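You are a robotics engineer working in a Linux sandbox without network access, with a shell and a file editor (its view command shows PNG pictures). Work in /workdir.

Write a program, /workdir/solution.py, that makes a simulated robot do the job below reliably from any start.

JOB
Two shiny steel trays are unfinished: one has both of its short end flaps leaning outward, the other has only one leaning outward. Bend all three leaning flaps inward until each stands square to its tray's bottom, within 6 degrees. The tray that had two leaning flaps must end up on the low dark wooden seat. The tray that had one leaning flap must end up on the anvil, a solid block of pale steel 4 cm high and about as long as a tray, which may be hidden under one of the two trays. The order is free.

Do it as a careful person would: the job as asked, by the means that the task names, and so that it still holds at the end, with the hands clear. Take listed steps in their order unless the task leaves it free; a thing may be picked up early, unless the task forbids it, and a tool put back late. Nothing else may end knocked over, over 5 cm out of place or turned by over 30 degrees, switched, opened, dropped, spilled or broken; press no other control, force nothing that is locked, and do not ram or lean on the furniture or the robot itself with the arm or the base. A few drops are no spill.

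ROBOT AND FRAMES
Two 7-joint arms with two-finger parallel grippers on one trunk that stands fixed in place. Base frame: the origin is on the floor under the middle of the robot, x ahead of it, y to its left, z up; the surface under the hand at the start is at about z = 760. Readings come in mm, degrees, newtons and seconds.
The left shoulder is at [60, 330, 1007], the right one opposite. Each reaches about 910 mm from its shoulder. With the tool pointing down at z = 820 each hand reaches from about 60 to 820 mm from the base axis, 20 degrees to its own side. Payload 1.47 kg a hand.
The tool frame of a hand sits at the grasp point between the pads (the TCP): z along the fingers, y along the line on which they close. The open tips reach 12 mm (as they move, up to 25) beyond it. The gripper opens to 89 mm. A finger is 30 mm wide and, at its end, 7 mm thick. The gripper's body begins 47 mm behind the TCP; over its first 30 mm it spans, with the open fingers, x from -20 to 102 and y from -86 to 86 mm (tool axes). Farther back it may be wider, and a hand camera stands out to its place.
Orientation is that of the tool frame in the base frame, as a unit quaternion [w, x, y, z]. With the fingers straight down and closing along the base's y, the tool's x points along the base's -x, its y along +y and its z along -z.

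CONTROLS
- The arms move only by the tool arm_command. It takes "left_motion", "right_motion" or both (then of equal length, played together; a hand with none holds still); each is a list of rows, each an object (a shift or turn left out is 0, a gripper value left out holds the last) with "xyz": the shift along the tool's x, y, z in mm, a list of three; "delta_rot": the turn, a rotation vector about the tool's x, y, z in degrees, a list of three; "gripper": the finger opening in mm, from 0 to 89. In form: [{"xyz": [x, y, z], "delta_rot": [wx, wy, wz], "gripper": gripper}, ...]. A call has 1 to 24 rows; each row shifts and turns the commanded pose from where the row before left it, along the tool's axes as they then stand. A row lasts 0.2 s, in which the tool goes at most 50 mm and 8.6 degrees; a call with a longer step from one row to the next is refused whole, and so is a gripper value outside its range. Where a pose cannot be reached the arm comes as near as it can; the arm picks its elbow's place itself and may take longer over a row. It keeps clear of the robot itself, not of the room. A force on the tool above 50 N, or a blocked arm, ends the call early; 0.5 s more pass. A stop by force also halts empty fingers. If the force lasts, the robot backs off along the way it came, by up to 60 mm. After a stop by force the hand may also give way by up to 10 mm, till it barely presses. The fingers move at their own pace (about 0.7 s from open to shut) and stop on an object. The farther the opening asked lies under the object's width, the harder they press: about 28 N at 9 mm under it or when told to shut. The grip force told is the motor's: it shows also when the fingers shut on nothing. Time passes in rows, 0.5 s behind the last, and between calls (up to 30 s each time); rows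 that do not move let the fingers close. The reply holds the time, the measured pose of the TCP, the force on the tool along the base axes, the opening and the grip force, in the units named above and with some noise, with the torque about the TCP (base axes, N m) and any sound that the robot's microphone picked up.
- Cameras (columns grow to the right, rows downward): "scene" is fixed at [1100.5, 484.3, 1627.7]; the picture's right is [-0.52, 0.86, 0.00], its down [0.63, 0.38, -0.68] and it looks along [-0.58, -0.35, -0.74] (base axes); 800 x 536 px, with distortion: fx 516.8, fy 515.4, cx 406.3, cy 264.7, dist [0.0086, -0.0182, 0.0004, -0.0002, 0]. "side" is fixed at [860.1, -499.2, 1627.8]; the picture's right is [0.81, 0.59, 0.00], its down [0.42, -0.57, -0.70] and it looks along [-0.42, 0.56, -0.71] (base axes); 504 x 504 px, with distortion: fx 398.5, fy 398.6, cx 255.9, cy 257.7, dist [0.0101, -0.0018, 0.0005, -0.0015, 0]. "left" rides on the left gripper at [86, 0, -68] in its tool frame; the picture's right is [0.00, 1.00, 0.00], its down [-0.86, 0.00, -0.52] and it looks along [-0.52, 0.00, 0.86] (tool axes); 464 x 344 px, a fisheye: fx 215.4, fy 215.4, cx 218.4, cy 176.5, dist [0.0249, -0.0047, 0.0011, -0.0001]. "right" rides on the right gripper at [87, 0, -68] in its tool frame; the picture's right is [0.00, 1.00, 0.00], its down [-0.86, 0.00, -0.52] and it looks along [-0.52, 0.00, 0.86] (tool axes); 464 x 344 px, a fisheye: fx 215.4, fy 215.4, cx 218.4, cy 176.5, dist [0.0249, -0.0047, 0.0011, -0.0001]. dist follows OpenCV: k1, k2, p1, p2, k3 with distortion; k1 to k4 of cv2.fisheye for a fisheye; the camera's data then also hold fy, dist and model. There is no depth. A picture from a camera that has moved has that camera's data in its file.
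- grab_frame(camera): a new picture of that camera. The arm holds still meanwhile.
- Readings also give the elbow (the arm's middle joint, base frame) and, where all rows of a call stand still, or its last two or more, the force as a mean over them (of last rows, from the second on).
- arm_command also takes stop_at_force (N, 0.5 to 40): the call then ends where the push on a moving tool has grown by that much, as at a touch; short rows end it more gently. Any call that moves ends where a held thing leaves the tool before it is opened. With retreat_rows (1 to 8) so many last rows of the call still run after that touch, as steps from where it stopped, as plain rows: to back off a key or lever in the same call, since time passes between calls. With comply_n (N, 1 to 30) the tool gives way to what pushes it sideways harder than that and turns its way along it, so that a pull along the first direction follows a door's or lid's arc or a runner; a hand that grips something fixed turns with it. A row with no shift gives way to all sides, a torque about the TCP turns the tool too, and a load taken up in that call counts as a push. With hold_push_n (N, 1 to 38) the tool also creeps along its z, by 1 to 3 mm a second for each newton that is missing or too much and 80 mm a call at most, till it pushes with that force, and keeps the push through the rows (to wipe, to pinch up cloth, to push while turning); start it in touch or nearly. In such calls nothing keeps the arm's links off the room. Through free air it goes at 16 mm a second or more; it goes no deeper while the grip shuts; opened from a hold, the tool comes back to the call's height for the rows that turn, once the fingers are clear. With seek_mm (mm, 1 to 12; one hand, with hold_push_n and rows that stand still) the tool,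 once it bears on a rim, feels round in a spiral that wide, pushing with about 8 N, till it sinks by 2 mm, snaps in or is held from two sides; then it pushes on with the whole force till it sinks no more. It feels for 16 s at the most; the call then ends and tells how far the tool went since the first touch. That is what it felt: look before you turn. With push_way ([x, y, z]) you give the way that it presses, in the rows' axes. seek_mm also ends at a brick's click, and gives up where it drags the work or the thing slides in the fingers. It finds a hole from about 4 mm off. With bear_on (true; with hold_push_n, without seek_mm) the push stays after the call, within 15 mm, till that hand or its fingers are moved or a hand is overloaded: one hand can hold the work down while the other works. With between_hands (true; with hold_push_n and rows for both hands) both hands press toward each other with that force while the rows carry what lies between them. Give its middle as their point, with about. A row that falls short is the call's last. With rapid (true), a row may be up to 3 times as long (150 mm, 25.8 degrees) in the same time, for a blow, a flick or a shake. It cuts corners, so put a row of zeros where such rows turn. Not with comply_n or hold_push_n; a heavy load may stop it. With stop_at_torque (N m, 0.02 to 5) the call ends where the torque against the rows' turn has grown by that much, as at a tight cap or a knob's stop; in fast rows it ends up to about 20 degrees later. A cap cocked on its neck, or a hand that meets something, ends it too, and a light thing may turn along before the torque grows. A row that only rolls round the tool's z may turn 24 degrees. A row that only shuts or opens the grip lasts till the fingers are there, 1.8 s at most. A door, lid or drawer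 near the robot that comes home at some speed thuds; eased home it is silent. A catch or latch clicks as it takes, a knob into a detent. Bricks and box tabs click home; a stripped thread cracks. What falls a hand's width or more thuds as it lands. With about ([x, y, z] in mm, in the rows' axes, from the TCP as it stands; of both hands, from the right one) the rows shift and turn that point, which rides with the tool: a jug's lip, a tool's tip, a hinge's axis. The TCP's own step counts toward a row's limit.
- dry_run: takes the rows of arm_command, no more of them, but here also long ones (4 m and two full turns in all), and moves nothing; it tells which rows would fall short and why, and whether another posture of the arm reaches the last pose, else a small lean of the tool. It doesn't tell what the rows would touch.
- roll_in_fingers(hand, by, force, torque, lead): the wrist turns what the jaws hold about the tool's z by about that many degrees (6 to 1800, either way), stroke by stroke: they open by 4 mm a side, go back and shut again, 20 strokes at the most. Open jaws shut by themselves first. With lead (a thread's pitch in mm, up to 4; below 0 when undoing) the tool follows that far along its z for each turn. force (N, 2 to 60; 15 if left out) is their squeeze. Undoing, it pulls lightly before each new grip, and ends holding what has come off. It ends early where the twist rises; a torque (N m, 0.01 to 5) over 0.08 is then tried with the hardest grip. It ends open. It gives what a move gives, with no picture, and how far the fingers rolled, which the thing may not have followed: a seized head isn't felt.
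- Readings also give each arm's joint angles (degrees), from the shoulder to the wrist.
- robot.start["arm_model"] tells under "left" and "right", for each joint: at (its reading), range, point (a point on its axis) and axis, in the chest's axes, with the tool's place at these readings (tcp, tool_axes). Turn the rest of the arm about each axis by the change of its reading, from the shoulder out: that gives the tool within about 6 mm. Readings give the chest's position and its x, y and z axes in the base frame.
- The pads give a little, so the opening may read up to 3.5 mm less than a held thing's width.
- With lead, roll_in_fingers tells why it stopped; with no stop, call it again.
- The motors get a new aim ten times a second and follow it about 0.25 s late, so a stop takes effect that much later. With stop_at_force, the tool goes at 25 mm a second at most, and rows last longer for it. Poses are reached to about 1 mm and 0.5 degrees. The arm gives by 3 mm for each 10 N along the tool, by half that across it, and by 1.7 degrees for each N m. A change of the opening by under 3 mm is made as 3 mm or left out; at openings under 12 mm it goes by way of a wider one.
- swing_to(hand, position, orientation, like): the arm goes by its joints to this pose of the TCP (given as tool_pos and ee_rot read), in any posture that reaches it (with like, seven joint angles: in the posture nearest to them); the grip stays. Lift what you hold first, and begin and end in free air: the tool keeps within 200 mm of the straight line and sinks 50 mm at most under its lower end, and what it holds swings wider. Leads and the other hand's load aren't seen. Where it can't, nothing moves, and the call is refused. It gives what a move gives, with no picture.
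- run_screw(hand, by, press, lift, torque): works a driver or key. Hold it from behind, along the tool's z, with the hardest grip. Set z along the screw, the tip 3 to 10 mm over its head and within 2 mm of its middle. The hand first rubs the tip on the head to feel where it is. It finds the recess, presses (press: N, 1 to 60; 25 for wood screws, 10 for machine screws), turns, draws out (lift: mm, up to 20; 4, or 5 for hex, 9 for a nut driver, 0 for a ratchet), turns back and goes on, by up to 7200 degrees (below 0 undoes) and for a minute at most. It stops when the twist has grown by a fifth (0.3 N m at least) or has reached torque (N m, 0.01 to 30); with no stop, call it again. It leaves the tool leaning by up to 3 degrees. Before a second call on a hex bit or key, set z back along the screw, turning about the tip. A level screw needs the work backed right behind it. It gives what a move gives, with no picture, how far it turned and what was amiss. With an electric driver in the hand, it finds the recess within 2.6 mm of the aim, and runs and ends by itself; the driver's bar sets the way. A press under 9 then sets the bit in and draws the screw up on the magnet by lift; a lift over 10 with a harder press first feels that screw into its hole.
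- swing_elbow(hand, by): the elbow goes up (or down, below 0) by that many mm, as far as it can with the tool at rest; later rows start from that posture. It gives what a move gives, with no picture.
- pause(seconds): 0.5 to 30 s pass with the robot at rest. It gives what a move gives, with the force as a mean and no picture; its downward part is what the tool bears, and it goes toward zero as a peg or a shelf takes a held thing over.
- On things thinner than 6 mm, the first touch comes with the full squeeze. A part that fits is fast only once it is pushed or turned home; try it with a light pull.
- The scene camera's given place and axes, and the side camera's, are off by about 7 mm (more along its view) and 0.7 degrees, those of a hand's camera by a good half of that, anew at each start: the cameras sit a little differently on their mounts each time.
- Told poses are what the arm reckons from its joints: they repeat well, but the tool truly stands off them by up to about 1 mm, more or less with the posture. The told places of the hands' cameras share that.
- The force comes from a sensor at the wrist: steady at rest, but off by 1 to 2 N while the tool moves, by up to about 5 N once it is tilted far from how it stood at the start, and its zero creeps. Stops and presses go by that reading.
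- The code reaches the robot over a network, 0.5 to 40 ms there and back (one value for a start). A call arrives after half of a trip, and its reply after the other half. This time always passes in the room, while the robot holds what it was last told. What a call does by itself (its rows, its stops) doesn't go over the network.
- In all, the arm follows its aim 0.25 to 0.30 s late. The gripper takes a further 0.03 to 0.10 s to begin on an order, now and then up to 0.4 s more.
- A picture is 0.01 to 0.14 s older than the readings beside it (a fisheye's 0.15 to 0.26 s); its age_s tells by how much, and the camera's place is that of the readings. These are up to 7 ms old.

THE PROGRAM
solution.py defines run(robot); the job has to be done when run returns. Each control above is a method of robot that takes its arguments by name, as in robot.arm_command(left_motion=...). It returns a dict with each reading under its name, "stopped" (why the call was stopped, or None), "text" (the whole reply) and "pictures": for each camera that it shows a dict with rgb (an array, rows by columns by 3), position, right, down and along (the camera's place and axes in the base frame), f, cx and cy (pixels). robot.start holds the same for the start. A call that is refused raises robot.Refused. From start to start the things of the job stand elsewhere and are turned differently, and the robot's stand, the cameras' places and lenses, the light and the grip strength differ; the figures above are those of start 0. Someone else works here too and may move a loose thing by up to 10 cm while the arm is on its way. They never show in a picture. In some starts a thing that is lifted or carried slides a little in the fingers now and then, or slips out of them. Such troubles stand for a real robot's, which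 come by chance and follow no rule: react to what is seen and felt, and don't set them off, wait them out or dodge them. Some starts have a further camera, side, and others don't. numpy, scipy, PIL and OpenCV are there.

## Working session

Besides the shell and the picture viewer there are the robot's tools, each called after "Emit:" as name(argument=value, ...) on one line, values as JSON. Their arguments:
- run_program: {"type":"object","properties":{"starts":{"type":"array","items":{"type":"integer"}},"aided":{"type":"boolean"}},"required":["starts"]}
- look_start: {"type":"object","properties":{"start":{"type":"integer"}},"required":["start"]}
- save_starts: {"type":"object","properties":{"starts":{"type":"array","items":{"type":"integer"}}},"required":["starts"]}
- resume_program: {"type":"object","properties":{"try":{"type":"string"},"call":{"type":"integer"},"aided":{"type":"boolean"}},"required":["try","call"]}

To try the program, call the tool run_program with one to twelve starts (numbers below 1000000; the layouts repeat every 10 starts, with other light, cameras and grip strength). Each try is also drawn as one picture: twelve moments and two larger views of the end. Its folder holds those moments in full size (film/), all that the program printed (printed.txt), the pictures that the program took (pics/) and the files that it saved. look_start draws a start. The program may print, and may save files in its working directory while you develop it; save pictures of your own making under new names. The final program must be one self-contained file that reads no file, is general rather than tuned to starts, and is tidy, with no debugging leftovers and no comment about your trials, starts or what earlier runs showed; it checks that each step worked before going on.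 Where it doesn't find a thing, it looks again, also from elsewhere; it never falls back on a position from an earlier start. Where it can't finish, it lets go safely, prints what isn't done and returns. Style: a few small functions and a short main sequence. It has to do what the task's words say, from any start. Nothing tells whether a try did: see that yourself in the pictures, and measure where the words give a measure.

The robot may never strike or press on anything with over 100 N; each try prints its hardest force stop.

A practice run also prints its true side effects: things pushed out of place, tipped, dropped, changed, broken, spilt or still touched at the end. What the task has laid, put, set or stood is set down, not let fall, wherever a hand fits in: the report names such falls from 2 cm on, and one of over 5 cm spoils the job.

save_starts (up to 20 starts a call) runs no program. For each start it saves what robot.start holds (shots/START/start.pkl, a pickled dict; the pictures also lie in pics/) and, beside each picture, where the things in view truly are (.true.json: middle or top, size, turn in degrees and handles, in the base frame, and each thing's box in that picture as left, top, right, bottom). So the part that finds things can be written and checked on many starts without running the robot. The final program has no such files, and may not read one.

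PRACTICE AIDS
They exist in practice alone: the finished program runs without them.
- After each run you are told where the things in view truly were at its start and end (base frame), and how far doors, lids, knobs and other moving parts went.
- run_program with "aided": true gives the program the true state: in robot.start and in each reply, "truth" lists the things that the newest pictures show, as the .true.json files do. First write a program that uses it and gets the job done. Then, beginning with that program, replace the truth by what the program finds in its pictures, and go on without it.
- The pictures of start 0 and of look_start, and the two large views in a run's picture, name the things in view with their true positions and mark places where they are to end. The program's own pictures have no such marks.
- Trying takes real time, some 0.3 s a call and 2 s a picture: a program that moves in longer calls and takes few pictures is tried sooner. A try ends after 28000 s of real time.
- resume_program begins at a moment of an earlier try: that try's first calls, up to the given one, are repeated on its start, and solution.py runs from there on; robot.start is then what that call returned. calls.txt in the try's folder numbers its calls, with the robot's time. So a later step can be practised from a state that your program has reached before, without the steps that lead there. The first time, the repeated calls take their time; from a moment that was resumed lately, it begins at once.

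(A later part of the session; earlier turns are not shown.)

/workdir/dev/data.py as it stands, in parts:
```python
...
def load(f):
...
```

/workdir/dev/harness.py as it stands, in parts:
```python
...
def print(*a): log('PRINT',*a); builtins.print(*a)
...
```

View /tmp/ends.png

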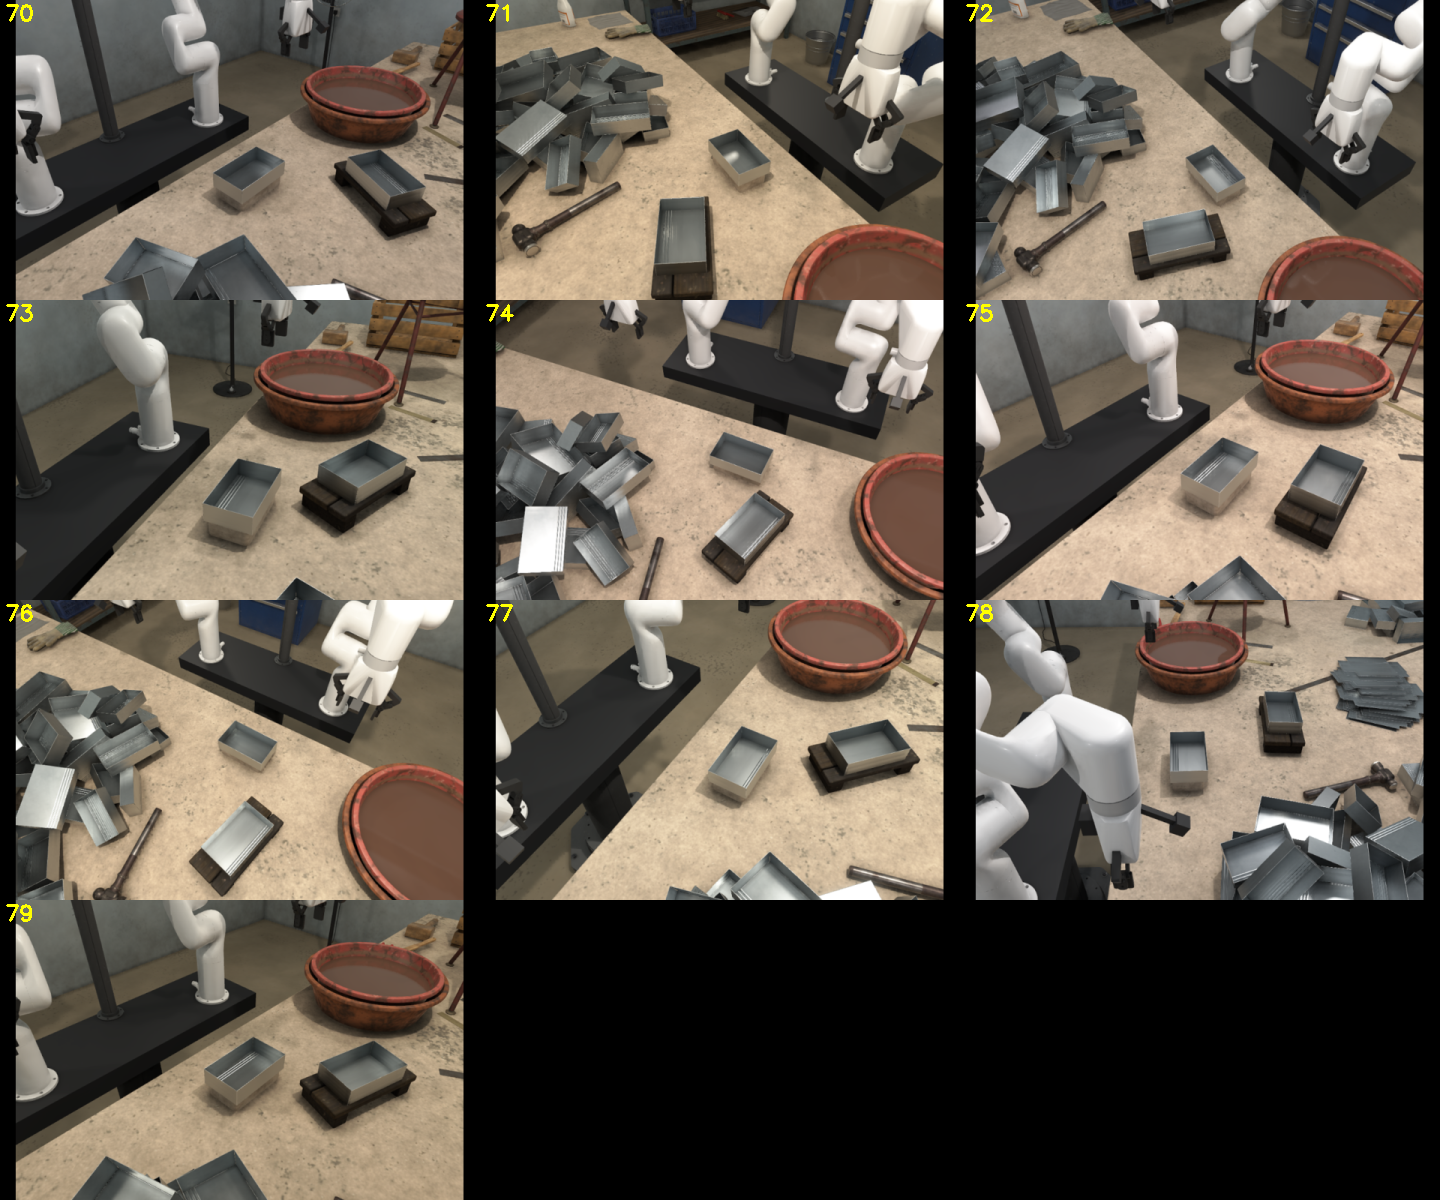

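Emit:
run_program(starts=[481230,90211,735562,12873,604414,258975,3196,847327,519648,166789])

```text
start 481230: the program ran to its end; ended at 298 s after 175 calls; force stops 0; side effects: none; picture: runs/021_start481230/film.png
truly, at the start (base frame, mm): end flap middle [490.0, -1.0, 821.0], turned to 62.0 degrees (shut 0.0, open 90.0); end flap middle [490.0, 201.0, 821.0], turned to 62.0 degrees (shut 0.0, open 90.0); half-closed steel tray middle [490.0, 100.0, 800.0], turned -90.0 degrees; low wooden seat middle [785.0, 311.0, 789.0], turned 153.0 degrees; unclosed steel tray middle [378.0, -129.0, 760.0], turned -165.0 degrees; anvil block top [490.0, 100.0, 800.0], turned -90.0 degrees; end flap middle [281.0, -156.0, 781.0], turned to 62.0 degrees (shut 0.0, open 90.0); long flap middle [435.0, 100.0, 824.0], turned to 90.0 degrees (shut 0.0, open 90.0); long flap middle [363.0, -76.0, 784.0], turned to 90.0 degrees (shut 0.0, open 90.0); end flap middle [465.0, -105.0, 784.0], turned to 90.0 degrees (shut 0.0, open 90.0); long flap middle [545.0, 100.0, 824.0], turned to 90.0 degrees (shut 0.0, open 90.0); long flap middle [393.0, -182.0, 784.0], turned to 90.0 degrees (shut 0.0, open 90.0); steel anvil block middle [490.0, 100.0, 780.0], turned -90.0 degrees; small steel tray middle [640.0, -325.0, 917.0], turned -168.0 degrees; small steel tray middle [608.0, -327.0, 811.0], turned -97.0 degrees; small steel tray middle [632.0, -254.0, 781.0], turned -101.0 degrees
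truly, at the end (base frame, mm): end flap middle [865.0, 269.0, 842.0], turned to 90.0 degrees (shut 0.0, open 90.0); end flap middle [704.0, 350.0, 842.0], turned to 89.7 degrees (shut 0.0, open 90.0); half-closed steel tray middle [784.0, 310.0, 818.0], turned -27.0 degrees; low wooden seat middle [785.0, 311.0, 789.0], turned 153.0 degrees; unclosed steel tray middle [492.0, 102.0, 800.0], turned -90.0 degrees; anvil block top [490.0, 100.0, 800.0], turned -90.0 degrees; end flap middle [492.0, 12.0, 824.0], turned to 89.7 degrees (shut 0.0, open 90.0); small steel tray middle [640.0, -325.0, 917.0], turned -168.0 degrees; small steel tray middle [669.0, -394.0, 927.0], turned -150.0 degrees; small steel tray middle [608.0, -327.0, 811.0], turned -97.0 degrees; steel tray middle [653.0, -355.0, 864.0], turned -113.0 degrees; end flap middle [491.0, 192.0, 824.0], turned to 90.3 degrees (shut 0.0, open 90.0); red basin middle [518.0, 703.0, 834.0], turned -81.0 degrees; old orange basin middle [518.0, 703.0, 823.0], turned -90.0 degrees; long flap middle [437.0, 102.0, 824.0], turned to 90.0 degrees (shut 0.0, open 90.0); small steel tray middle [632.0, -254.0, 781.0], turned -101.0 degrees
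truly, parts that move: end flap turns from 0 (shut) to 90 (open) degrees: 62 at the start, 62 to 62 on the way, 62 at the end; end flap turns from 0 (shut) to 90 (open) degrees: 62 at the start, 62 to 62 on the way, 62 at the end; end flap turns from 0 (shut) to 90 (open) degrees: 62 at the start, 62 to 62 on the way, 62 at the end; long flap turns from 0 (shut) to 90 (open) degrees: 90 at the start, 90 to 90 on the way, 90 at the end; long flap turns from 0 (shut) to 90 (open) degrees: 90 at the start, 90 to 90 on the way, 90 at the end; end flap turns from 0 (shut) to 90 (open) degrees: 90 at the start, 90 to 90 on the way, 90 at the end; long flap turns from 0 (shut) to 90 (open) degrees: 90 at the start, 90 to 90 on the way, 90 at the end; long flap turns from 0 (shut) to 90 (open) degrees: 90 at the start, 90 to 90 on the way, 90 at the end
Setback: the tray isn't where it was.
Done: the tray with two leaning flaps is square and stands on the seat.
Done: the tray with one leaning flap is square and stands on the anvil.

start 90211: the program ran to its end; ended at 271 s after 162 calls; force stops 0; side effects: none; picture: runs/021_start90211/film.png
truly, at the start (base frame, mm): end flap middle [490.0, 49.0, 821.0], turned to 62.0 degrees (shut 0.0, open 90.0); end flap middle [490.0, 251.0, 821.0], turned to 62.0 degrees (shut 0.0, open 90.0); half-closed steel tray middle [490.0, 150.0, 800.0], turned -90.0 degrees; low wooden seat middle [766.0, 329.0, 789.0], turned -117.0 degrees; unclosed steel tray middle [454.0, -82.0, 760.0], turned -109.0 degrees; anvil block top [490.0, 150.0, 800.0], turned -90.0 degrees; end flap middle [421.0, -177.0, 781.0], turned to 62.0 degrees (shut 0.0, open 90.0); long flap middle [402.0, -64.0, 784.0], turned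 to 90.0 degrees (shut 0.0, open 90.0); long flap middle [435.0, 150.0, 824.0], turned to 90.0 degrees (shut 0.0, open 90.0); long flap middle [506.0, -100.0, 784.0], turned to 90.0 degrees (shut 0.0, open 90.0); end flap middle [484.0, 3.0, 784.0], turned to 90.0 degrees (shut 0.0, open 90.0); small steel tray middle [640.0, -275.0, 917.0], turned -168.0 degrees; long flap middle [545.0, 150.0, 824.0], turned to 90.0 degrees (shut 0.0, open 90.0); steel anvil block middle [490.0, 150.0, 780.0], turned -90.0 degrees; small steel tray middle [608.0, -277.0, 811.0], turned -97.0 degrees; small steel tray middle [669.0, -344.0, 927.0], turned -150.0 degrees
truly, at the end (base frame, mm): end flap middle [725.0, 249.0, 842.0], turned to 90.2 degrees (shut 0.0, open 90.0); end flap middle [809.0, 408.0, 842.0], turned to 90.3 degrees (shut 0.0, open 90.0); half-closed steel tray middle [767.0, 329.0, 818.0], turned -118.0 degrees; low wooden seat middle [766.0, 329.0, 789.0], turned -117.0 degrees; unclosed steel tray middle [493.0, 148.0, 800.0], turned -91.0 degrees; anvil block top [490.0, 150.0, 800.0], turned -90.0 degrees; end flap middle [492.0, 58.0, 824.0], turned to 89.4 degrees (shut 0.0, open 90.0); end flap middle [494.0, 238.0, 824.0], turned to 90.4 degrees (shut 0.0, open 90.0); small steel tray middle [669.0, -344.0, 927.0], turned -150.0 degrees; small steel tray middle [640.0, -275.0, 917.0], turned -168.0 degrees; steel tray middle [653.0, -305.0, 864.0], turned -113.0 degrees; small steel tray middle [608.0, -277.0, 811.0], turned -97.0 degrees; long flap middle [438.0, 149.0, 824.0], turned to 90.0 degrees (shut 0.0, open 90.0); long flap middle [548.0, 147.0, 824.0], turned to 90.0 degrees (shut 0.0, open 90.0); long flap middle [719.0, 354.0, 842.0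], turned to 90.0 degrees (shut 0.0, open 90.0); steel anvil block middle [490.0, 150.0, 780.0], turned -90.0 degrees
truly, parts that move: end flap turns from 0 (shut) to 90 (open) degrees: 62 at the start, 62 to 62 on the way, 62 at the end; end flap turns from 0 (shut) to 90 (open) degrees: 62 at the start, 62 to 62 on the way, 62 at the end; end flap turns from 0 (shut) to 90 (open) degrees: 62 at the start, 62 to 62 on the way, 62 at the end; long flap turns from 0 (shut) to 90 (open) degrees: 90 at the start, 90 to 90 on the way, 90 at the end; long flap turns from 0 (shut) to 90 (open) degrees: 90 at the start, 90 to 90 on the way, 90 at the end; long flap turns from 0 (shut) to 90 (open) degrees: 90 at the start, 90 to 90 on the way, 90 at the end; end flap turns from 0 (shut) to 90 (open) degrees: 90 at the start, 90 to 90 on the way, 90 at the end; long flap turns from 0 (shut) to 90 (open) degrees: 90 at the start, 90 to 90 on the way, 90 at the end
Done: the tray with two leaning flaps is square and stands on the seat.
Done: the tray with one leaning flap is square and stands on the anvil.

start 735562: the program ran to its end; ended at 268 s after 162 calls; force stops 0; side effects: none; picture: runs/021_start735562/film.png
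truly, at the start (base frame, mm): end flap middle [540.0, 49.0, 821.0], turned to 62.0 degrees (shut 0.0, open 90.0); end flap middle [540.0, 251.0, 821.0], turned to 62.0 degrees (shut 0.0, open 90.0); half-closed steel tray middle [540.0, 150.0, 800.0], turned -90.0 degrees; low wooden seat middle [775.0, 303.0, 789.0], turned -20.0 degrees; unclosed steel tray middle [519.0, -95.0, 760.0], turned 179.0 degrees; anvil block top [540.0, 150.0, 800.0], turned -90.0 degrees; end flap middle [418.0, -94.0, 781.0], turned to 62.0 degrees (shut 0.0, open 90.0); long flap middle [485.0, 150.0, 824.0], turned to 90.0 degrees (shut 0.0, open 90.0); long flap middle [520.0, -40.0, 784.0], turned to 90.0 degrees (shut 0.0, open 90.0); long flap middle [518.0, -150.0, 784.0], turned to 90.0 degrees (shut 0.0, open 90.0); long flap middle [595.0, 150.0, 824.0], turned to 90.0 degrees (shut 0.0, open 90.0); steel anvil block middle [540.0, 150.0, 780.0], turned -90.0 degrees; end flap middle [609.0, -96.0, 784.0], turned to 90.0 degrees (shut 0.0, open 90.0); small steel tray middle [690.0, -275.0, 917.0], turned -168.0 degrees; small steel tray middle [658.0, -277.0, 811.0], turned -97.0 degrees
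truly, at the end (base frame, mm): end flap middle [858.0, 274.0, 842.0], turned to 89.6 degrees (shut 0.0, open 90.0); end flap middle [688.0, 333.0, 842.0], turned to 89.9 degrees (shut 0.0, open 90.0); half-closed steel tray middle [773.0, 304.0, 818.0], turned -19.0 degrees; low wooden seat middle [775.0, 303.0, 789.0], turned -20.0 degrees; unclosed steel tray middle [541.0, 148.0, 800.0], turned 90.0 degrees; anvil block top [540.0, 150.0, 800.0], turned -90.0 degrees; end flap middle [541.0, 239.0, 824.0], turned to 89.5 degrees (shut 0.0, open 90.0); small steel tray middle [719.0, -344.0, 927.0], turned -150.0 degrees; small steel tray middle [690.0, -275.0, 917.0], turned -168.0 degrees; long flap middle [486.0, 148.0, 824.0], turned to 90.0 degrees (shut 0.0, open 90.0); small steel tray middle [658.0, -277.0, 811.0], turned -97.0 degrees; steel tray middle [703.0, -305.0, 864.0], turned -113.0 degrees; long flap middle [596.0, 148.0, 824.0], turned to 90.0 degrees (shut 0.0, open 90.0); steel anvil block middle [540.0, 150.0, 780.0], turned -90.0 degrees
truly, parts that move: end flap turns from 0 (shut) to 90 (open) degrees: 62 at the start, 62 to 62 on the way, 62 at the end; end flap turns from 0 (shut) to 90 (open) degrees: 62 at the start, 62 to 62 on the way, 62 at the end; end flap turns from 0 (shut) to 90 (open) degrees: 62 at the start, 62 to 62 on the way, 62 at the end; long flap turns from 0 (shut) to 90 (open) degrees: 90 at the start, 90 to 90 on the way, 90 at the end; long flap turns from 0 (shut) to 90 (open) degrees: 90 at the start, 90 to 90 on the way, 90 at the end; long flap turns from 0 (shut) to 90 (open) degrees: 90 at the start, 90 to 90 on the way, 90 at the end; long flap turns from 0 (shut) to 90 (open) degrees: 90 at the start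, 90 to 90 on the way, 90 at the end; end flap turns from 0 (shut) to 90 (open) degrees: 90 at the start, 90 to 90 on the way, 90 at the end
Done: the tray with two leaning flaps is square and stands on the seat.
Done: the tray with one leaning flap is square and stands on the anvil.

start 12873: the program ran to its end; ended at 265 s after 161 calls; force stops 0; side effects: none; picture: runs/021_start12873/film.png
truly, at the start (base frame, mm): end flap middle [443.0, 0.0, 821.0], turned to 62.0 degrees (shut 0.0, open 90.0); end flap middle [440.0, 202.0, 821.0], turned to 62.0 degrees (shut 0.0, open 90.0); half-closed steel tray middle [441.0, 101.0, 800.0], turned -89.0 degrees; low wooden seat middle [663.0, 273.0, 789.0], turned -118.0 degrees; unclosed steel tray middle [372.0, -102.0, 760.0], turned 37.0 degrees; anvil block top [440.0, 100.0, 800.0], turned -90.0 degrees; end flap middle [453.0, -41.0, 781.0], turned to 62.0 degrees (shut 0.0, open 90.0); long flap middle [405.0, -146.0, 784.0], turned to 90.0 degrees (shut 0.0, open 90.0); long flap middle [339.0, -58.0, 784.0], turned to 90.0 degrees (shut 0.0, open 90.0); end flap middle [300.0, -157.0, 784.0], turned to 90.0 degrees (shut 0.0, open 90.0); long flap middle [386.0, 100.0, 824.0], turned to 90.0 degrees (shut 0.0, open 90.0); small steel tray middle [590.0, -325.0, 917.0], turned -168.0 degrees; long flap middle [496.0, 102.0, 824.0], turned to 90.0 degrees (shut 0.0, open 90.0); steel anvil block middle [440.0, 100.0, 780.0], turned -90.0 degrees; small steel tray middle [558.0, -327.0, 811.0], turned -97.0 degrees; small steel tray middle [582.0, -254.0, 781.0], turned -101.0 degrees
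truly, at the end (base frame, mm): end flap middle [621.0, 194.0, 842.0], turned to 89.5 degrees (shut 0.0, open 90.0); end flap middle [707.0, 352.0, 842.0], turned to 89.2 degrees (shut 0.0, open 90.0); half-closed steel tray middle [664.0, 273.0, 818.0], turned -119.0 degrees; low wooden seat middle [663.0, 273.0, 789.0], turned -118.0 degrees; unclosed steel tray middle [441.0, 95.0, 800.0], turned 90.0 degrees; anvil block top [440.0, 100.0, 800.0], turned -90.0 degrees; end flap middle [441.0, 185.0, 824.0], turned to 89.7 degrees (shut 0.0, open 90.0); small steel tray middle [619.0, -394.0, 927.0], turned -150.0 degrees; small steel tray middle [590.0, -325.0, 917.0], turned -168.0 degrees; steel tray middle [603.0, -355.0, 864.0], turned -113.0 degrees; small steel tray middle [558.0, -327.0, 811.0], turned -97.0 degrees; long flap middle [616.0, 299.0, 842.0], turned to 90.0 degrees (shut 0.0, open 90.0); red basin middle [468.0, 703.0, 834.0], turned -81.0 degrees; old orange basin middle [468.0, 703.0, 823.0], turned -90.0 degrees; large steel tray middle [701.0, -459.0, 858.0], turned 67.0 degrees; small steel tray middle [582.0, -254.0, 781.0], turned -101.0 degrees
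truly, parts that move: end flap turns from 0 (shut) to 90 (open) degrees: 62 at the start, 62 to 89.5 on the way, 89.5 at the end; end flap turns from 0 (shut) to 90 (open) degrees: 62 at the start, 62 to 89.2 on the way, 89.2 at the end; end flap turns from 0 (shut) to 90 (open) degrees: 62 at the start, 62 to 62 on the way, 62 at the end; long flap turns from 0 (shut) to 90 (open) degrees: 90 at the start, 90 to 90 on the way, 90 at the end; long flap turns from 0 (shut) to 90 (open) degrees: 90 at the start, 90 to 90 on the way, 90 at the end; end flap turns from 0 (shut) to 90 (open) degrees: 90 at the start, 90 to 90 on the way, 90 at the end; long flap turns from 0 (shut) to 90 (open) degrees: 90 at the start, 90 to 90 on the way, 90 at the end; long flap turns from 0 (shut) to 90 (open) degrees: 90 at the start, 90 to 90 on the way, 90 at the end
Done: the tray with two leaning flaps is square and stands on the seat.
Done: the tray with one leaning flap is square and stands on the anvil.

start 604414: the program ran to its end; ended at 274 s after 162 calls; force stops 0; side effects: none; picture: runs/021_start604414/film.png
truly, at the start (base frame, mm): end flap middle [540.0, -51.0, 821.0], turned to 62.0 degrees (shut 0.0, open 90.0); end flap middle [540.0, 151.0, 821.0], turned to 62.0 degrees (shut 0.0, open 90.0); half-closed steel tray middle [540.0, 50.0, 800.0], turned -90.0 degrees; low wooden seat middle [782.0, 169.0, 789.0], turned 162.0 degrees; unclosed steel tray middle [505.0, -207.0, 760.0], turned -85.0 degrees; anvil block top [540.0, 50.0, 800.0], turned -90.0 degrees; end flap middle [514.0, -308.0, 781.0], turned to 62.0 degrees (shut 0.0, open 90.0); long flap middle [450.0, -212.0, 784.0], turned to 90.0 degrees (shut 0.0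, open 90.0); end flap middle [497.0, -117.0, 784.0], turned to 90.0 degrees (shut 0.0, open 90.0); long flap middle [485.0, 50.0, 824.0], turned to 90.0 degrees (shut 0.0, open 90.0); long flap middle [560.0, -202.0, 784.0], turned to 90.0 degrees (shut 0.0, open 90.0); long flap middle [595.0, 50.0, 824.0], turned to 90.0 degrees (shut 0.0, open 90.0); steel anvil block middle [540.0, 50.0, 780.0], turned -90.0 degrees; small steel tray middle [690.0, -375.0, 917.0], turned -168.0 degrees; small steel tray middle [658.0, -377.0, 811.0], turned -97.0 degrees; small steel tray middle [682.0, -304.0, 781.0], turned -101.0 degrees
truly, at the end (base frame, mm): end flap middle [868.0, 141.0, 842.0], turned to 89.2 degrees (shut 0.0, open 90.0); end flap middle [697.0, 197.0, 842.0], turned to 90.2 degrees (shut 0.0, open 90.0); half-closed steel tray middle [782.0, 169.0, 818.0], turned -18.0 degrees; low wooden seat middle [782.0, 169.0, 789.0], turned 162.0 degrees; unclosed steel tray middle [540.0, 48.0, 800.0], turned -91.0 degrees; anvil block top [540.0, 50.0, 800.0], turned -90.0 degrees; end flap middle [539.0, -42.0, 824.0], turned to 89.4 degrees (shut 0.0, open 90.0); small steel tray middle [690.0, -375.0, 917.0], turned -168.0 degrees; small steel tray middle [719.0, -444.0, 927.0], turned -150.0 degrees; small steel tray middle [658.0, -377.0, 811.0], turned -97.0 degrees; red basin middle [568.0, 653.0, 834.0], turned -81.0 degrees; steel tray middle [703.0, -405.0, 864.0], turned -113.0 degrees; old orange basin middle [568.0, 653.0, 823.0], turned -90.0 degrees; end flap middle [542.0, 138.0, 824.0], turned to 90.4 degrees (shut 0.0, open 90.0); small steel tray middle [682.0, -304.0, 781.0], turned -101.0 degrees
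truly, parts that move: end flap turns from 0 (shut) to 90 (open) degrees: 62 at the start, 62 to 62 on the way, 62 at the end; end flap turns from 0 (shut) to 90 (open) degrees: 62 at the start, 62 to 62 on the way, 62 at the end; end flap turns from 0 (shut) to 90 (open) degrees: 62 at the start, 62 to 62 on the way, 62 at the end; long flap turns from 0 (shut) to 90 (open) degrees: 90 at the start, 90 to 90 on the way, 90 at the end; end flap turns from 0 (shut) to 90 (open) degrees: 90 at the start, 90 to 90 on the way, 90 at the end; long flap turns from 0 (shut) to 90 (open) degrees: 90 at the start, 90 to 90 on the way, 90 at the end; long flap turns from 0 (shut) to 90 (open) degrees: 90 at the start, 90 to 90 on the way, 90 at the end; long flap turns from 0 (shut) to 90 (open) degrees: 90 at the start, 90 to 90 on the way, 90 at the end
Done: the tray with two leaning flaps is square and stands on the seat.
Done: the tray with one leaning flap is square and stands on the anvil.

start 258975: the program ran to its end; ended at 262 s after 162 calls; force stops 0; side effects: none; picture: runs/021_start258975/film.png
truly, at the start (base frame, mm): end flap middle [440.0, -1.0, 821.0], turned to 62.0 degrees (shut 0.0, open 90.0); end flap middle [440.0, 201.0, 821.0], turned to 62.0 degrees (shut 0.0, open 90.0); half-closed steel tray middle [440.0, 100.0, 800.0], turned -90.0 degrees; low wooden seat middle [670.0, 200.0, 789.0], turned -90.0 degrees; unclosed steel tray middle [385.0, -107.0, 760.0], turned 90.0 degrees; anvil block top [440.0, 100.0, 800.0], turned -90.0 degrees; end flap middle [385.0, -6.0, 781.0], turned to 62.0 degrees (shut 0.0, open 90.0); long flap middle [385.0, 100.0, 824.0], turned to 90.0 degrees (shut 0.0, open 90.0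); long flap middle [330.0, -107.0, 784.0], turned to 90.0 degrees (shut 0.0, open 90.0); long flap middle [440.0, -107.0, 784.0], turned to 90.0 degrees (shut 0.0, open 90.0); end flap middle [385.0, -197.0, 784.0], turned to 90.0 degrees (shut 0.0, open 90.0); long flap middle [495.0, 100.0, 824.0], turned to 90.0 degrees (shut 0.0, open 90.0); small steel tray middle [590.0, -325.0, 917.0], turned -168.0 degrees; steel anvil block middle [440.0, 100.0, 780.0], turned -90.0 degrees; small steel tray middle [558.0, -327.0, 811.0], turned -97.0 degrees; small steel tray middle [619.0, -394.0, 927.0], turned -150.0 degrees
truly, at the end (base frame, mm): end flap middle [670.0, 110.0, 842.0], turned to 90.0 degrees (shut 0.0, open 90.0); end flap middle [669.0, 290.0, 842.0], turned to 89.7 degrees (shut 0.0, open 90.0); half-closed steel tray middle [669.0, 200.0, 818.0], turned -90.0 degrees; low wooden seat middle [670.0, 200.0, 789.0], turned -90.0 degrees; unclosed steel tray middle [437.0, 103.0, 800.0], turned 89.0 degrees; anvil block top [440.0, 100.0, 800.0], turned -90.0 degrees; end flap middle [439.0, 193.0, 824.0], turned to 88.8 degrees (shut 0.0, open 90.0); small steel tray middle [619.0, -394.0, 927.0], turned -150.0 degrees; small steel tray middle [590.0, -325.0, 917.0], turned -168.0 degrees; steel tray middle [603.0, -355.0, 864.0], turned -113.0 degrees; small steel tray middle [558.0, -327.0, 811.0], turned -97.0 degrees; red basin middle [468.0, 703.0, 834.0], turned -81.0 degrees; old orange basin middle [468.0, 703.0, 823.0], turned -90.0 degrees; large steel tray middle [701.0, -459.0, 858.0], turned 67.0 degrees; long flap middle [614.0, 200.0, 842.0], turned to 90.0 degrees (shut 0.0, open 90.0); small steel tray middle [582.0, -254.0, 781.0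], turned -101.0 degrees
truly, parts that move: end flap turns from 0 (shut) to 90 (open) degrees: 62 at the start, 62 to 62 on the way, 62 at the end; end flap turns from 0 (shut) to 90 (open) degrees: 62 at the start, 62 to 62 on the way, 62 at the end; end flap turns from 0 (shut) to 90 (open) degrees: 62 at the start, 62 to 62 on the way, 62 at the end; long flap turns from 0 (shut) to 90 (open) degrees: 90 at the start, 90 to 90 on the way, 90 at the end; long flap turns from 0 (shut) to 90 (open) degrees: 90 at the start, 90 to 90 on the way, 90 at the end; long flap turns from 0 (shut) to 90 (open) degrees: 90 at the start, 90 to 90 on the way, 90 at the end; end flap turns from 0 (shut) to 90 (open) degrees: 90 at the start, 90 to 90 on the way, 90 at the end; long flap turns from 0 (shut) to 90 (open) degrees: 90 at the start, 90 to 90 on the way, 90 at the end
Done: the tray with two leaning flaps is square and stands on the seat.
Done: the tray with one leaning flap is square and stands on the anvil.

start 3196: the program ran to its end; ended at 275 s after 160 calls; force stops 0; side effects: none; picture: runs/021_start3196/film.png
truly, at the start (base frame, mm): end flap middle [490.0, 49.0, 821.0], turned to 62.0 degrees (shut 0.0, open 90.0); end flap middle [490.0, 251.0, 821.0], turned to 62.0 degrees (shut 0.0, open 90.0); half-closed steel tray middle [490.0, 150.0, 800.0], turned -90.0 degrees; low wooden seat middle [793.0, 310.0, 789.0], turned -10.0 degrees; unclosed steel tray middle [529.0, -38.0, 760.0], turned 5.0 degrees; anvil block top [490.0, 150.0, 800.0], turned -90.0 degrees; end flap middle [630.0, -28.0, 781.0], turned to 62.0 degrees (shut 0.0, open 90.0); end flap middle [439.0, -47.0, 784.0], turned to 90.0 degrees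 (shut 0.0, open 90.0); long flap middle [435.0, 150.0, 824.0], turned to 90.0 degrees (shut 0.0, open 90.0); long flap middle [534.0, -93.0, 784.0], turned to 90.0 degrees (shut 0.0, open 90.0); long flap middle [524.0, 17.0, 784.0], turned to 90.0 degrees (shut 0.0, open 90.0); small steel tray middle [640.0, -275.0, 917.0], turned -168.0 degrees; long flap middle [545.0, 150.0, 824.0], turned to 90.0 degrees (shut 0.0, open 90.0); steel anvil block middle [490.0, 150.0, 780.0], turned -90.0 degrees; steel tray middle [746.0, -160.0, 870.0], turned 163.0 degrees; small steel tray middle [608.0, -277.0, 811.0], turned -97.0 degrees
truly, at the end (base frame, mm): end flap middle [704.0, 323.0, 842.0], turned to 88.9 degrees (shut 0.0, open 90.0); end flap middle [882.0, 294.0, 842.0], turned to 89.3 degrees (shut 0.0, open 90.0); half-closed steel tray middle [793.0, 309.0, 818.0], turned 171.0 degrees; low wooden seat middle [793.0, 310.0, 789.0], turned -10.0 degrees; unclosed steel tray middle [488.0, 150.0, 800.0], turned -90.0 degrees; anvil block top [490.0, 150.0, 800.0], turned -90.0 degrees; end flap middle [488.0, 60.0, 824.0], turned to 89.8 degrees (shut 0.0, open 90.0); end flap middle [487.0, 240.0, 824.0], turned to 90.2 degrees (shut 0.0, open 90.0); small steel tray middle [669.0, -344.0, 927.0], turned -150.0 degrees; small steel tray middle [640.0, -275.0, 917.0], turned -168.0 degrees; steel tray middle [653.0, -305.0, 864.0], turned -113.0 degrees; small steel tray middle [608.0, -277.0, 811.0], turned -97.0 degrees; long flap middle [433.0, 150.0, 824.0], turned to 90.0 degrees (shut 0.0, open 90.0); long flap middle [543.0, 151.0, 824.0], turned to 90.0 degrees (shut 0.0, open 90.0); steel anvil block middle [490.0, 150.0, 780.0], turned -90.0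 degrees; red basin middle [518.0, 753.0, 834.0], turned -81.0 degrees
truly, parts that move: end flap turns from 0 (shut) to 90 (open) degrees: 62 at the start, 62 to 88.9 on the way, 88.9 at the end; end flap turns from 0 (shut) to 90 (open) degrees: 62 at the start, 62 to 62 on the way, 62 at the end; end flap turns from 0 (shut) to 90 (open) degrees: 62 at the start, 62 to 62 on the way, 62 at the end; end flap turns from 0 (shut) to 90 (open) degrees: 90 at the start, 90 to 90 on the way, 90 at the end; long flap turns from 0 (shut) to 90 (open) degrees: 90 at the start, 90 to 90 on the way, 90 at the end; long flap turns from 0 (shut) to 90 (open) degrees: 90 at the start, 90 to 90 on the way, 90 at the end; long flap turns from 0 (shut) to 90 (open) degrees: 90 at the start, 90 to 90 on the way, 90 at the end; long flap turns from 0 (shut) to 90 (open) degrees: 90 at the start, 90 to 90 on the way, 90 at the end
Done: the tray with two leaning flaps is square and stands on the seat.
Done: the tray with one leaning flap is square and stands on the anvil.

start 847327: the program ran to its end; ended at 275 s after 160 calls; force stops 0; side effects: none; picture: runs/021_start847327/film.png
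truly, at the start (base frame, mm): end flap middle [540.0, -1.0, 821.0], turned to 62.0 degrees (shut 0.0, open 90.0); end flap middle [540.0, 201.0, 821.0], turned to 62.0 degrees (shut 0.0, open 90.0); half-closed steel tray middle [540.0, 100.0, 800.0], turned -90.0 degrees; low wooden seat middle [808.0, 293.0, 789.0], turned -133.0 degrees; unclosed steel tray middle [493.0, -101.0, 760.0], turned -84.0 degrees; anvil block top [540.0, 100.0, 800.0], turned -90.0 degrees; end flap middle [504.0, -202.0, 781.0], turned to 62.0 degrees (shut 0.0, open 90.0); long flap middle [485.0, 100.0, 824.0], turned to 90.0 degrees (shut 0.0, open 90.0); long flap middle [595.0, 100.0, 824.0], turned to 90.0 degrees (shut 0.0, open 90.0); long flap middle [438.0, -107.0, 784.0], turned to 90.0 degrees (shut 0.0, open 90.0); steel anvil block middle [540.0, 100.0, 780.0], turned -90.0 degrees; long flap middle [548.0, -95.0, 784.0], turned to 90.0 degrees (shut 0.0, open 90.0); end flap middle [484.0, -12.0, 784.0], turned to 90.0 degrees (shut 0.0, open 90.0); small steel tray middle [690.0, -325.0, 917.0], turned -168.0 degrees; small steel tray middle [658.0, -327.0, 811.0], turned -97.0 degrees; small steel tray middle [719.0, -394.0, 927.0], turned -150.0 degrees
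truly, at the end (base frame, mm): end flap middle [746.0, 227.0, 842.0], turned to 89.5 degrees (shut 0.0, open 90.0); end flap middle [870.0, 359.0, 842.0], turned to 89.6 degrees (shut 0.0, open 90.0); half-closed steel tray middle [808.0, 293.0, 818.0], turned -133.0 degrees; low wooden seat middle [808.0, 293.0, 789.0], turned -133.0 degrees; unclosed steel tray middle [541.0, 98.0, 800.0], turned -90.0 degrees; anvil block top [540.0, 100.0, 800.0], turned -90.0 degrees; end flap middle [541.0, 7.0, 824.0], turned to 88.4 degrees (shut 0.0, open 90.0); small steel tray middle [690.0, -325.0, 917.0], turned -168.0 degrees; small steel tray middle [719.0, -394.0, 927.0], turned -150.0 degrees; end flap middle [541.0, 187.0, 824.0], turned to 90.4 degrees (shut 0.0, open 90.0); small steel tray middle [658.0, -327.0, 811.0], turned -97.0 degrees; steel tray middle [703.0, -355.0, 864.0], turned -113.0 degrees; red basin middle [568.0, 703.0, 834.0], turned -81.0 degrees; old orange basin middle [568.0, 703.0, 823.0], turned -90.0 degrees; long flap middle [486.0, 98.0, 824.0], turned to 90.0 degrees (shut 0.0, open 90.0)
truly, parts that move: end flap turns from 0 (shut) to 90 (open) degrees: 62 at the start, 62 to 62 on the way, 62 at the end; end flap turns from 0 (shut) to 90 (open) degrees: 62 at the start, 62 to 62 on the way, 62 at the end; end flap turns from 0 (shut) to 90 (open) degrees: 62 at the start, 62 to 62 on the way, 62 at the end; long flap turns from 0 (shut) to 90 (open) degrees: 90 at the start, 90 to 90 on the way, 90 at the end; long flap turns from 0 (shut) to 90 (open) degrees: 90 at the start, 90 to 90 on the way, 90 at the end; long flap turns from 0 (shut) to 90 (open) degrees: 90 at the start, 90 to 90 on the way, 90 at the end; long flap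 turns from 0 (shut) to 90 (open) degrees: 90 at the start, 90 to 90 on the way, 90 at the end; end flap turns from 0 (shut) to 90 (open) degrees: 90 at the start, 90 to 90 on the way, 90 at the end
Done: the tray with two leaning flaps is square and stands on the seat.
Done: the tray with one leaning flap is square and stands on the anvil.

start 519648: the program ran to its end; ended at 283 s after 161 calls; force stops 0; side effects: none; picture: runs/021_start519648/film.png
truly, at the start (base frame, mm): end flap middle [490.0, -1.0, 821.0], turned to 62.0 degrees (shut 0.0, open 90.0); end flap middle [490.0, 201.0, 821.0], turned to 62.0 degrees (shut 0.0, open 90.0); half-closed steel tray middle [490.0, 100.0, 800.0], turned -90.0 degrees; low wooden seat middle [819.0, 301.0, 789.0], turned -94.0 degrees; unclosed steel tray middle [502.0, -124.0, 760.0], turned 87.0 degrees; anvil block top [490.0, 100.0, 800.0], turned -90.0 degrees; end flap middle [507.0, -23.0, 781.0], turned to 62.0 degrees (shut 0.0, open 90.0); long flap middle [435.0, 100.0, 824.0], turned to 90.0 degrees (shut 0.0, open 90.0); long flap middle [447.0, -121.0, 784.0], turned to 90.0 degrees (shut 0.0, open 90.0); long flap middle [545.0, 100.0, 824.0], turned to 90.0 degrees (shut 0.0, open 90.0); steel anvil block middle [490.0, 100.0, 780.0], turned -90.0 degrees; end flap middle [497.0, -214.0, 784.0], turned to 90.0 degrees (shut 0.0, open 90.0); long flap middle [557.0, -127.0, 784.0], turned to 90.0 degrees (shut 0.0, open 90.0); small steel tray middle [640.0, -325.0, 917.0], turned -168.0 degrees
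truly, at the end (base frame, mm): end flap middle [813.0, 210.0, 842.0], turned to 89.7 degrees (shut 0.0, open 90.0); end flap middle [827.0, 390.0, 842.0], turned to 89.6 degrees (shut 0.0, open 90.0); half-closed steel tray middle [820.0, 300.0, 818.0], turned -94.0 degrees; low wooden seat middle [819.0, 301.0, 789.0], turned -94.0 degrees; unclosed steel tray middle [490.0, 104.0, 800.0], turned 90.0 degrees; anvil block top [490.0, 100.0, 800.0], turned -90.0 degrees; end flap middle [490.0, 195.0, 824.0], turned to 88.9 degrees (shut 0.0, open 90.0); small steel tray middle [640.0, -325.0, 917.0], turned -168.0 degrees; small steel tray middle [669.0, -394.0, 927.0], turned -150.0 degrees; small steel tray middle [608.0, -327.0, 811.0], turned -97.0 degrees; steel tray middle [653.0, -355.0, 864.0], turned -113.0 degrees; red basin middle [518.0, 703.0, 834.0], turned -81.0 degrees; old orange basin middle [518.0, 703.0, 823.0], turned -90.0 degrees; long flap middle [435.0, 104.0, 824.0], turned to 90.0 degrees (shut 0.0, open 90.0); small steel tray middle [632.0, -254.0, 781.0], turned -101.0 degrees; large steel tray middle [751.0, -459.0, 858.0], turned 67.0 degrees
truly, parts that move: end flap turns from 0 (shut) to 90 (open) degrees: 62 at the start, 62 to 62 on the way, 62 at the end; end flap turns from 0 (shut) to 90 (open) degrees: 62 at the start, 62 to 62 on the way, 62 at the end; end flap turns from 0 (shut) to 90 (open) degrees: 62 at the start, 62 to 62 on the way, 62 at the end; long flap turns from 0 (shut) to 90 (open) degrees: 90 at the start, 90 to 90 on the way, 90 at the end; long flap turns from 0 (shut) to 90 (open) degrees: 90 at the start, 90 to 90 on the way, 90 at the end; long flap turns from 0 (shut) to 90 (open) degrees: 90 at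 the start, 90 to 90 on the way, 90 at the end; end flap turns from 0 (shut) to 90 (open) degrees: 90 at the start, 90 to 90 on the way, 90 at the end; long flap turns from 0 (shut) to 90 (open) degrees: 90 at the start, 90 to 90 on the way, 90 at the end
Done: the tray with two leaning flaps is square and stands on the seat.
Done: the tray with one leaning flap is square and stands on the anvil.

start 166789: the program ran to its end; ended at 279 s after 164 calls; force stops 0; side effects: none; picture: runs/021_start166789/film.png
truly, at the start (base frame, mm): end flap middle [490.0, -51.0, 821.0], turned to 62.0 degrees (shut 0.0, open 90.0); end flap middle [490.0, 151.0, 821.0], turned to 62.0 degrees (shut 0.0, open 90.0); half-closed steel tray middle [490.0, 50.0, 800.0], turned -90.0 degrees; low wooden seat middle [715.0, 224.0, 789.0], turned 72.0 degrees; unclosed steel tray middle [398.0, -163.0, 760.0], turned 37.0 degrees; anvil block top [490.0, 50.0, 800.0], turned -90.0 degrees; end flap middle [478.0, -102.0, 781.0], turned to 62.0 degrees (shut 0.0, open 90.0); long flap middle [435.0, 50.0, 824.0], turned to 90.0 degrees (shut 0.0, open 90.0); long flap middle [365.0, -119.0, 784.0], turned to 90.0 degrees (shut 0.0, open 90.0); end flap middle [326.0, -218.0, 784.0], turned to 90.0 degrees (shut 0.0, open 90.0); long flap middle [545.0, 50.0, 824.0], turned to 90.0 degrees (shut 0.0, open 90.0); long flap middle [431.0, -207.0, 784.0], turned to 90.0 degrees (shut 0.0, open 90.0); steel anvil block middle [490.0, 50.0, 780.0], turned -90.0 degrees; small steel tray middle [640.0, -375.0, 917.0], turned -168.0 degrees; small steel tray middle [608.0, -377.0, 811.0], turned -97.0 degrees
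truly, at the end (base frame, mm): end flap middle [688.0, 139.0, 842.0], turned to 89.6 degrees (shut 0.0, open 90.0); end flap middle [745.0, 309.0, 842.0], turned to 89.7 degrees (shut 0.0, open 90.0); half-closed steel tray middle [716.0, 224.0, 818.0], turned -109.0 degrees; low wooden seat middle [715.0, 224.0, 789.0], turned 72.0 degrees; unclosed steel tray middle [490.0, 49.0, 800.0], turned 88.0 degrees; anvil block top [490.0, 50.0, 800.0], turned -90.0 degrees; end flap middle [493.0, 139.0, 824.0], turned to 89.7 degrees (shut 0.0, open 90.0); small steel tray middle [640.0, -375.0, 917.0], turned -168.0 degrees; small steel tray middle [669.0, -444.0, 927.0], turned -150.0 degrees; small steel tray middle [608.0, -377.0, 811.0], turned -97.0 degrees; steel tray middle [653.0, -405.0, 864.0], turned -113.0 degrees; red basin middle [518.0, 653.0, 834.0], turned -81.0 degrees; old orange basin middle [518.0, 653.0, 823.0], turned -90.0 degrees; long flap middle [664.0, 241.0, 842.0], turned to 90.0 degrees (shut 0.0, open 90.0); small steel tray middle [632.0, -304.0, 781.0], turned -101.0 degrees; small steel tray middle [716.0, -341.0, 801.0], turned 78.0 degrees
truly, parts that move: end flap turns from 0 (shut) to 90 (open) degrees: 62 at the start, 62 to 62 on the way, 62 at the end; end flap turns from 0 (shut) to 90 (open) degrees: 62 at the start, 62 to 62 on the way, 62 at the end; end flap turns from 0 (shut) to 90 (open) degrees: 62 at the start, 62 to 62 on the way, 62 at the end; long flap turns from 0 (shut) to 90 (open) degrees: 90 at the start, 90 to 90 on the way, 90 at the end; long flap turns from 0 (shut) to 90 (open) degrees: 90 at the start, 90 to 90 on the way, 90 at the end; end flap turns from 0 (shut) to 90 (open) degrees: 90 at the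 start, 90 to 90 on the way, 90 at the end; long flap turns from 0 (shut) to 90 (open) degrees: 90 at the start, 90 to 90 on the way, 90 at the end; long flap turns from 0 (shut) to 90 (open) degrees: 90 at the start, 90 to 90 on the way, 90 at the end
Done: the tray with two leaning flaps is square and stands on the seat.
Done: the tray with one leaning flap is square and stands on the anvil.
```

```bash
cd /workdir && python - <<'EOF'
import glob,cv2,numpy as np,json,os
ims=[]
for d in sorted(glob.glob('/workdir/runs/021_start*')):
    last=sorted(glob.glob(d+'/film/*'))[-1]
    im=cv2.imread(last);im=cv2.resize(im,(400,250),interpolation=cv2.INTER_AREA)
    cv2.putText(im,d.split('start')[1],(5,20),0,.7,(0,255,255),2);ims.append(im)
ims+=[np.zeros_like(ims[0])]*2
cv2.imwrite('/tmp/ends.png',np.vstack([np.hstack(ims[i:i+4]) for i in range(0,12,4)]))
for f in sorted(glob.glob('/workdir/runs/021_start481230/pics/*_[lr]*.json')):
    d=json.load(open(f));print(os.path.basename(f)[:-5],[round(x) for x in d['position']],end='; ')
EOF
cmp solution.py dev/final_v5.bak && echo same
```

```text
000_left [325, 210, 1146]; 000_right [296, -87, 1146]; 006_left [614, 414, 1188]; 008_right [568, -131, 1188]; 013_right [354, -76, 1079]; 018_left [548, 111, 1121]; 023_left [613, 416, 1189]; 026_right [566, -131, 1190]; 031_right [375, -75, 1081]; 036_left [522, 48, 1122]; 040_left [521, 155, 1120]; 045_right [426, -91, 1080]; 049_right [320, -120, 1080]; 054_left [551, 101, 1119]; 058_left [548, 121, 1080]; 062_left [490, 331, 1018]; 081_left [547, 78, 1120]; 086_left [615, 414, 1186]; 088_right [566, -132, 1189]; 093_left [759, 372, 1092]; 097_left [547, 119, 1120]; 100_left [433, 23, 1020]; 105_left [547, 78, 1121]; 109_left [764, 367, 1090]; 112_left [547, 120, 1120]; 116_left [434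, 22, 1019]; 120_left [433, 23, 910]; 126_left [839, 253, 960]; 134_left [757, 354, 1140]; 138_left [763, 367, 1091]; 142_right [343, -84, 1080]; 147_left [548, 80, 1081]; 150_left [393, -191, 1080]; 154_left [310, -208, 968]; 158_left [309, -208, 858]; 164_left [497, 13, 927]; 172_left [549, 120, 1121]; 175_left [547, 78, 1079]; 178_left [489, 334, 1017]; 191_left [552, 102, 1120]; 194_left [548, 122, 1079]; 197_left [753, 356, 1142]; 200_left [763, 367, 1091]; 204_left [548, 123, 1120]; 207_left [547, 79, 1081]; same
```

View /tmp/ends.png

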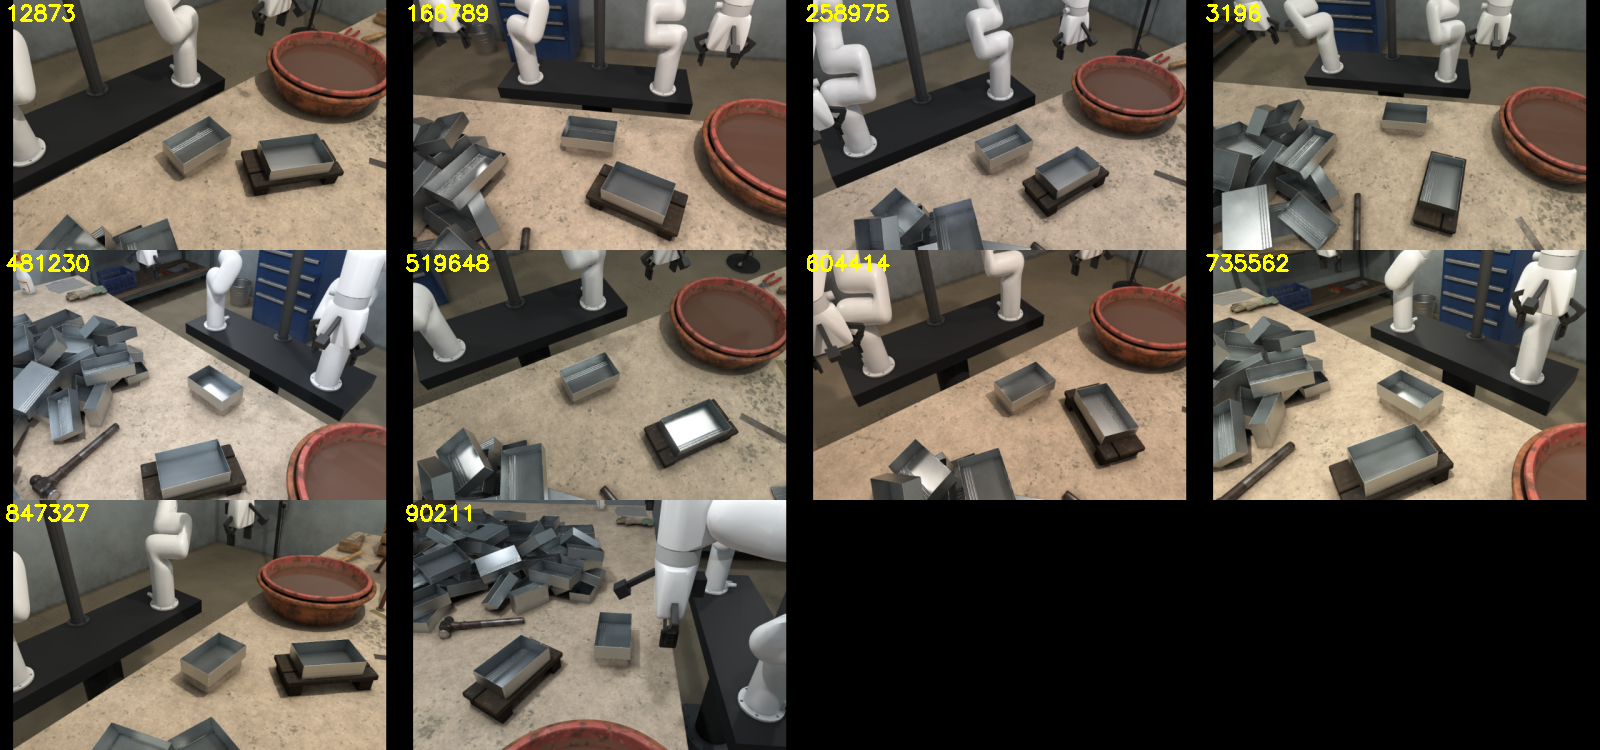

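```bash
cd /workdir/runs/021_start481230/pics && python - <<'EOF'
import cv2,numpy as np
cv2.imwrite('/tmp/h.png',np.hstack([cv2.imread(f'{n}_left.png') for n in ('097','100','116')]))
EOF
cd /workdir && tail -85 solution.py && python - <<'EOF'
import ast,re
src=open('/workdir/solution.py').read();t=ast.parse(src)
names=[n.name for n in ast.walk(t) if isinstance(n,(ast.FunctionDef,ast.ClassDef))]+[a.id for n in t.body if isinstance(n,ast.Assign) for x in n.targets for a in ast.walk(x) if isinstance(a,ast.Name)]
print('unused:',[n for n in names if len(re.findall(r'\b'+n+r'\b',src))<2])
EOF
```

```text
    """Takes the tray by a long wall and stands it at the goal."""
    tray = cell.known[name]
    hand = min(SIDE, key=lambda hand: max(apart(thing.at, SHOULDER[hand]) for thing in (tray, goal)))
    grasp, release = plan_carry(cell, hand, tray, goal)
    pick(cell, hand, tray, grasp)
    try:
        bring_over(cell, hand, tray, grasp, release, goal)
    finally:
        set_down(cell, hand)
        cell.known[name] = carried(tray, grasp, cell.pose(hand))
    lift(cell, hand, FREE_Z)


def set_aside(cell, name):
    """Takes a tray out of the way: to where one stood on the bench, or else to the seat."""
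    find(cell, name)
    free = [place for place in cell.bench_places if not any(overlap(cell.known[tray], place) for tray in PLACE)]
    carry(cell, name, free[0] if free else find_place(cell, "seat"))


# ---------------------------------------------------------------- the job

def is_square(tray):
    """Judged strictly before the tray goes to the seat, against whose dark wood its outline blurs."""
    return sum(abs(angle - SQUARE) for angle in tray.flaps) < (14 if tray.height == SEAT_Z else 5)


def stands_on(tray, goal):
    return tray.height == goal.at[2] and apart(tray.at, goal.at) < 20


def advance(cell, name):
    """Looks at a tray and does what it needs next. True if it needs nothing more."""
    tray, other = find(cell, name), ONE if name == TWO else TWO
    square = name in cell.pressed and is_square(tray)
    goal = find_place(cell, PLACE[name] if square else "anvil")
    if stands_on(tray, goal):
        if square:
            return True
        squeeze(cell, name)
    elif overlap(cell.known[other], goal):
        set_aside(cell, other)
    else:
        carry(cell, name, goal)
    return False


def prepare(cell):
    """Finds both trays, and trues each camera on the tray on its side."""
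    trays = {name: find(cell, name) for name in PLACE}
    for hand, name in zip(SIDE, sorted(trays, key=lambda name: -trays[name].at[1])):
        calibrate(cell, hand, name)
    cell.bench_places = [tray for tray in trays.values() if tray.height == BENCH_Z]
    return True


def persist(cell, step, *args):
    """Repeats a step till it needs nothing more. False if that never comes."""
    setbacks = 0
    for _ in range(20):
        try:
            if step(cell, *args):
                return True
        except (Setback, cell.robot.Refused) as why:
            print(f"Setback: {why}.")
            stand_clear(cell)
            setbacks += 1
            if setbacks > 8:
                break
    return False


def run(robot):
    cell, done = Cell(robot), dict.fromkeys(PLACE, False)
    for hand in ("right", "left"):
        unfold(cell, hand)
    if persist(cell, prepare):
        for name in (TWO, ONE, TWO, ONE):     # the second round makes sure that all still holds
            done[name] = persist(cell, advance, name)
    stand_clear(cell)
    for name, place in PLACE.items():
        if done[name]:
            print(f"Done: the {name} is square and stands on the {place}.")
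        else:
            print(f"Not done: the {name} isn't known to be square and on the {place}.")
unused: ['run']
```

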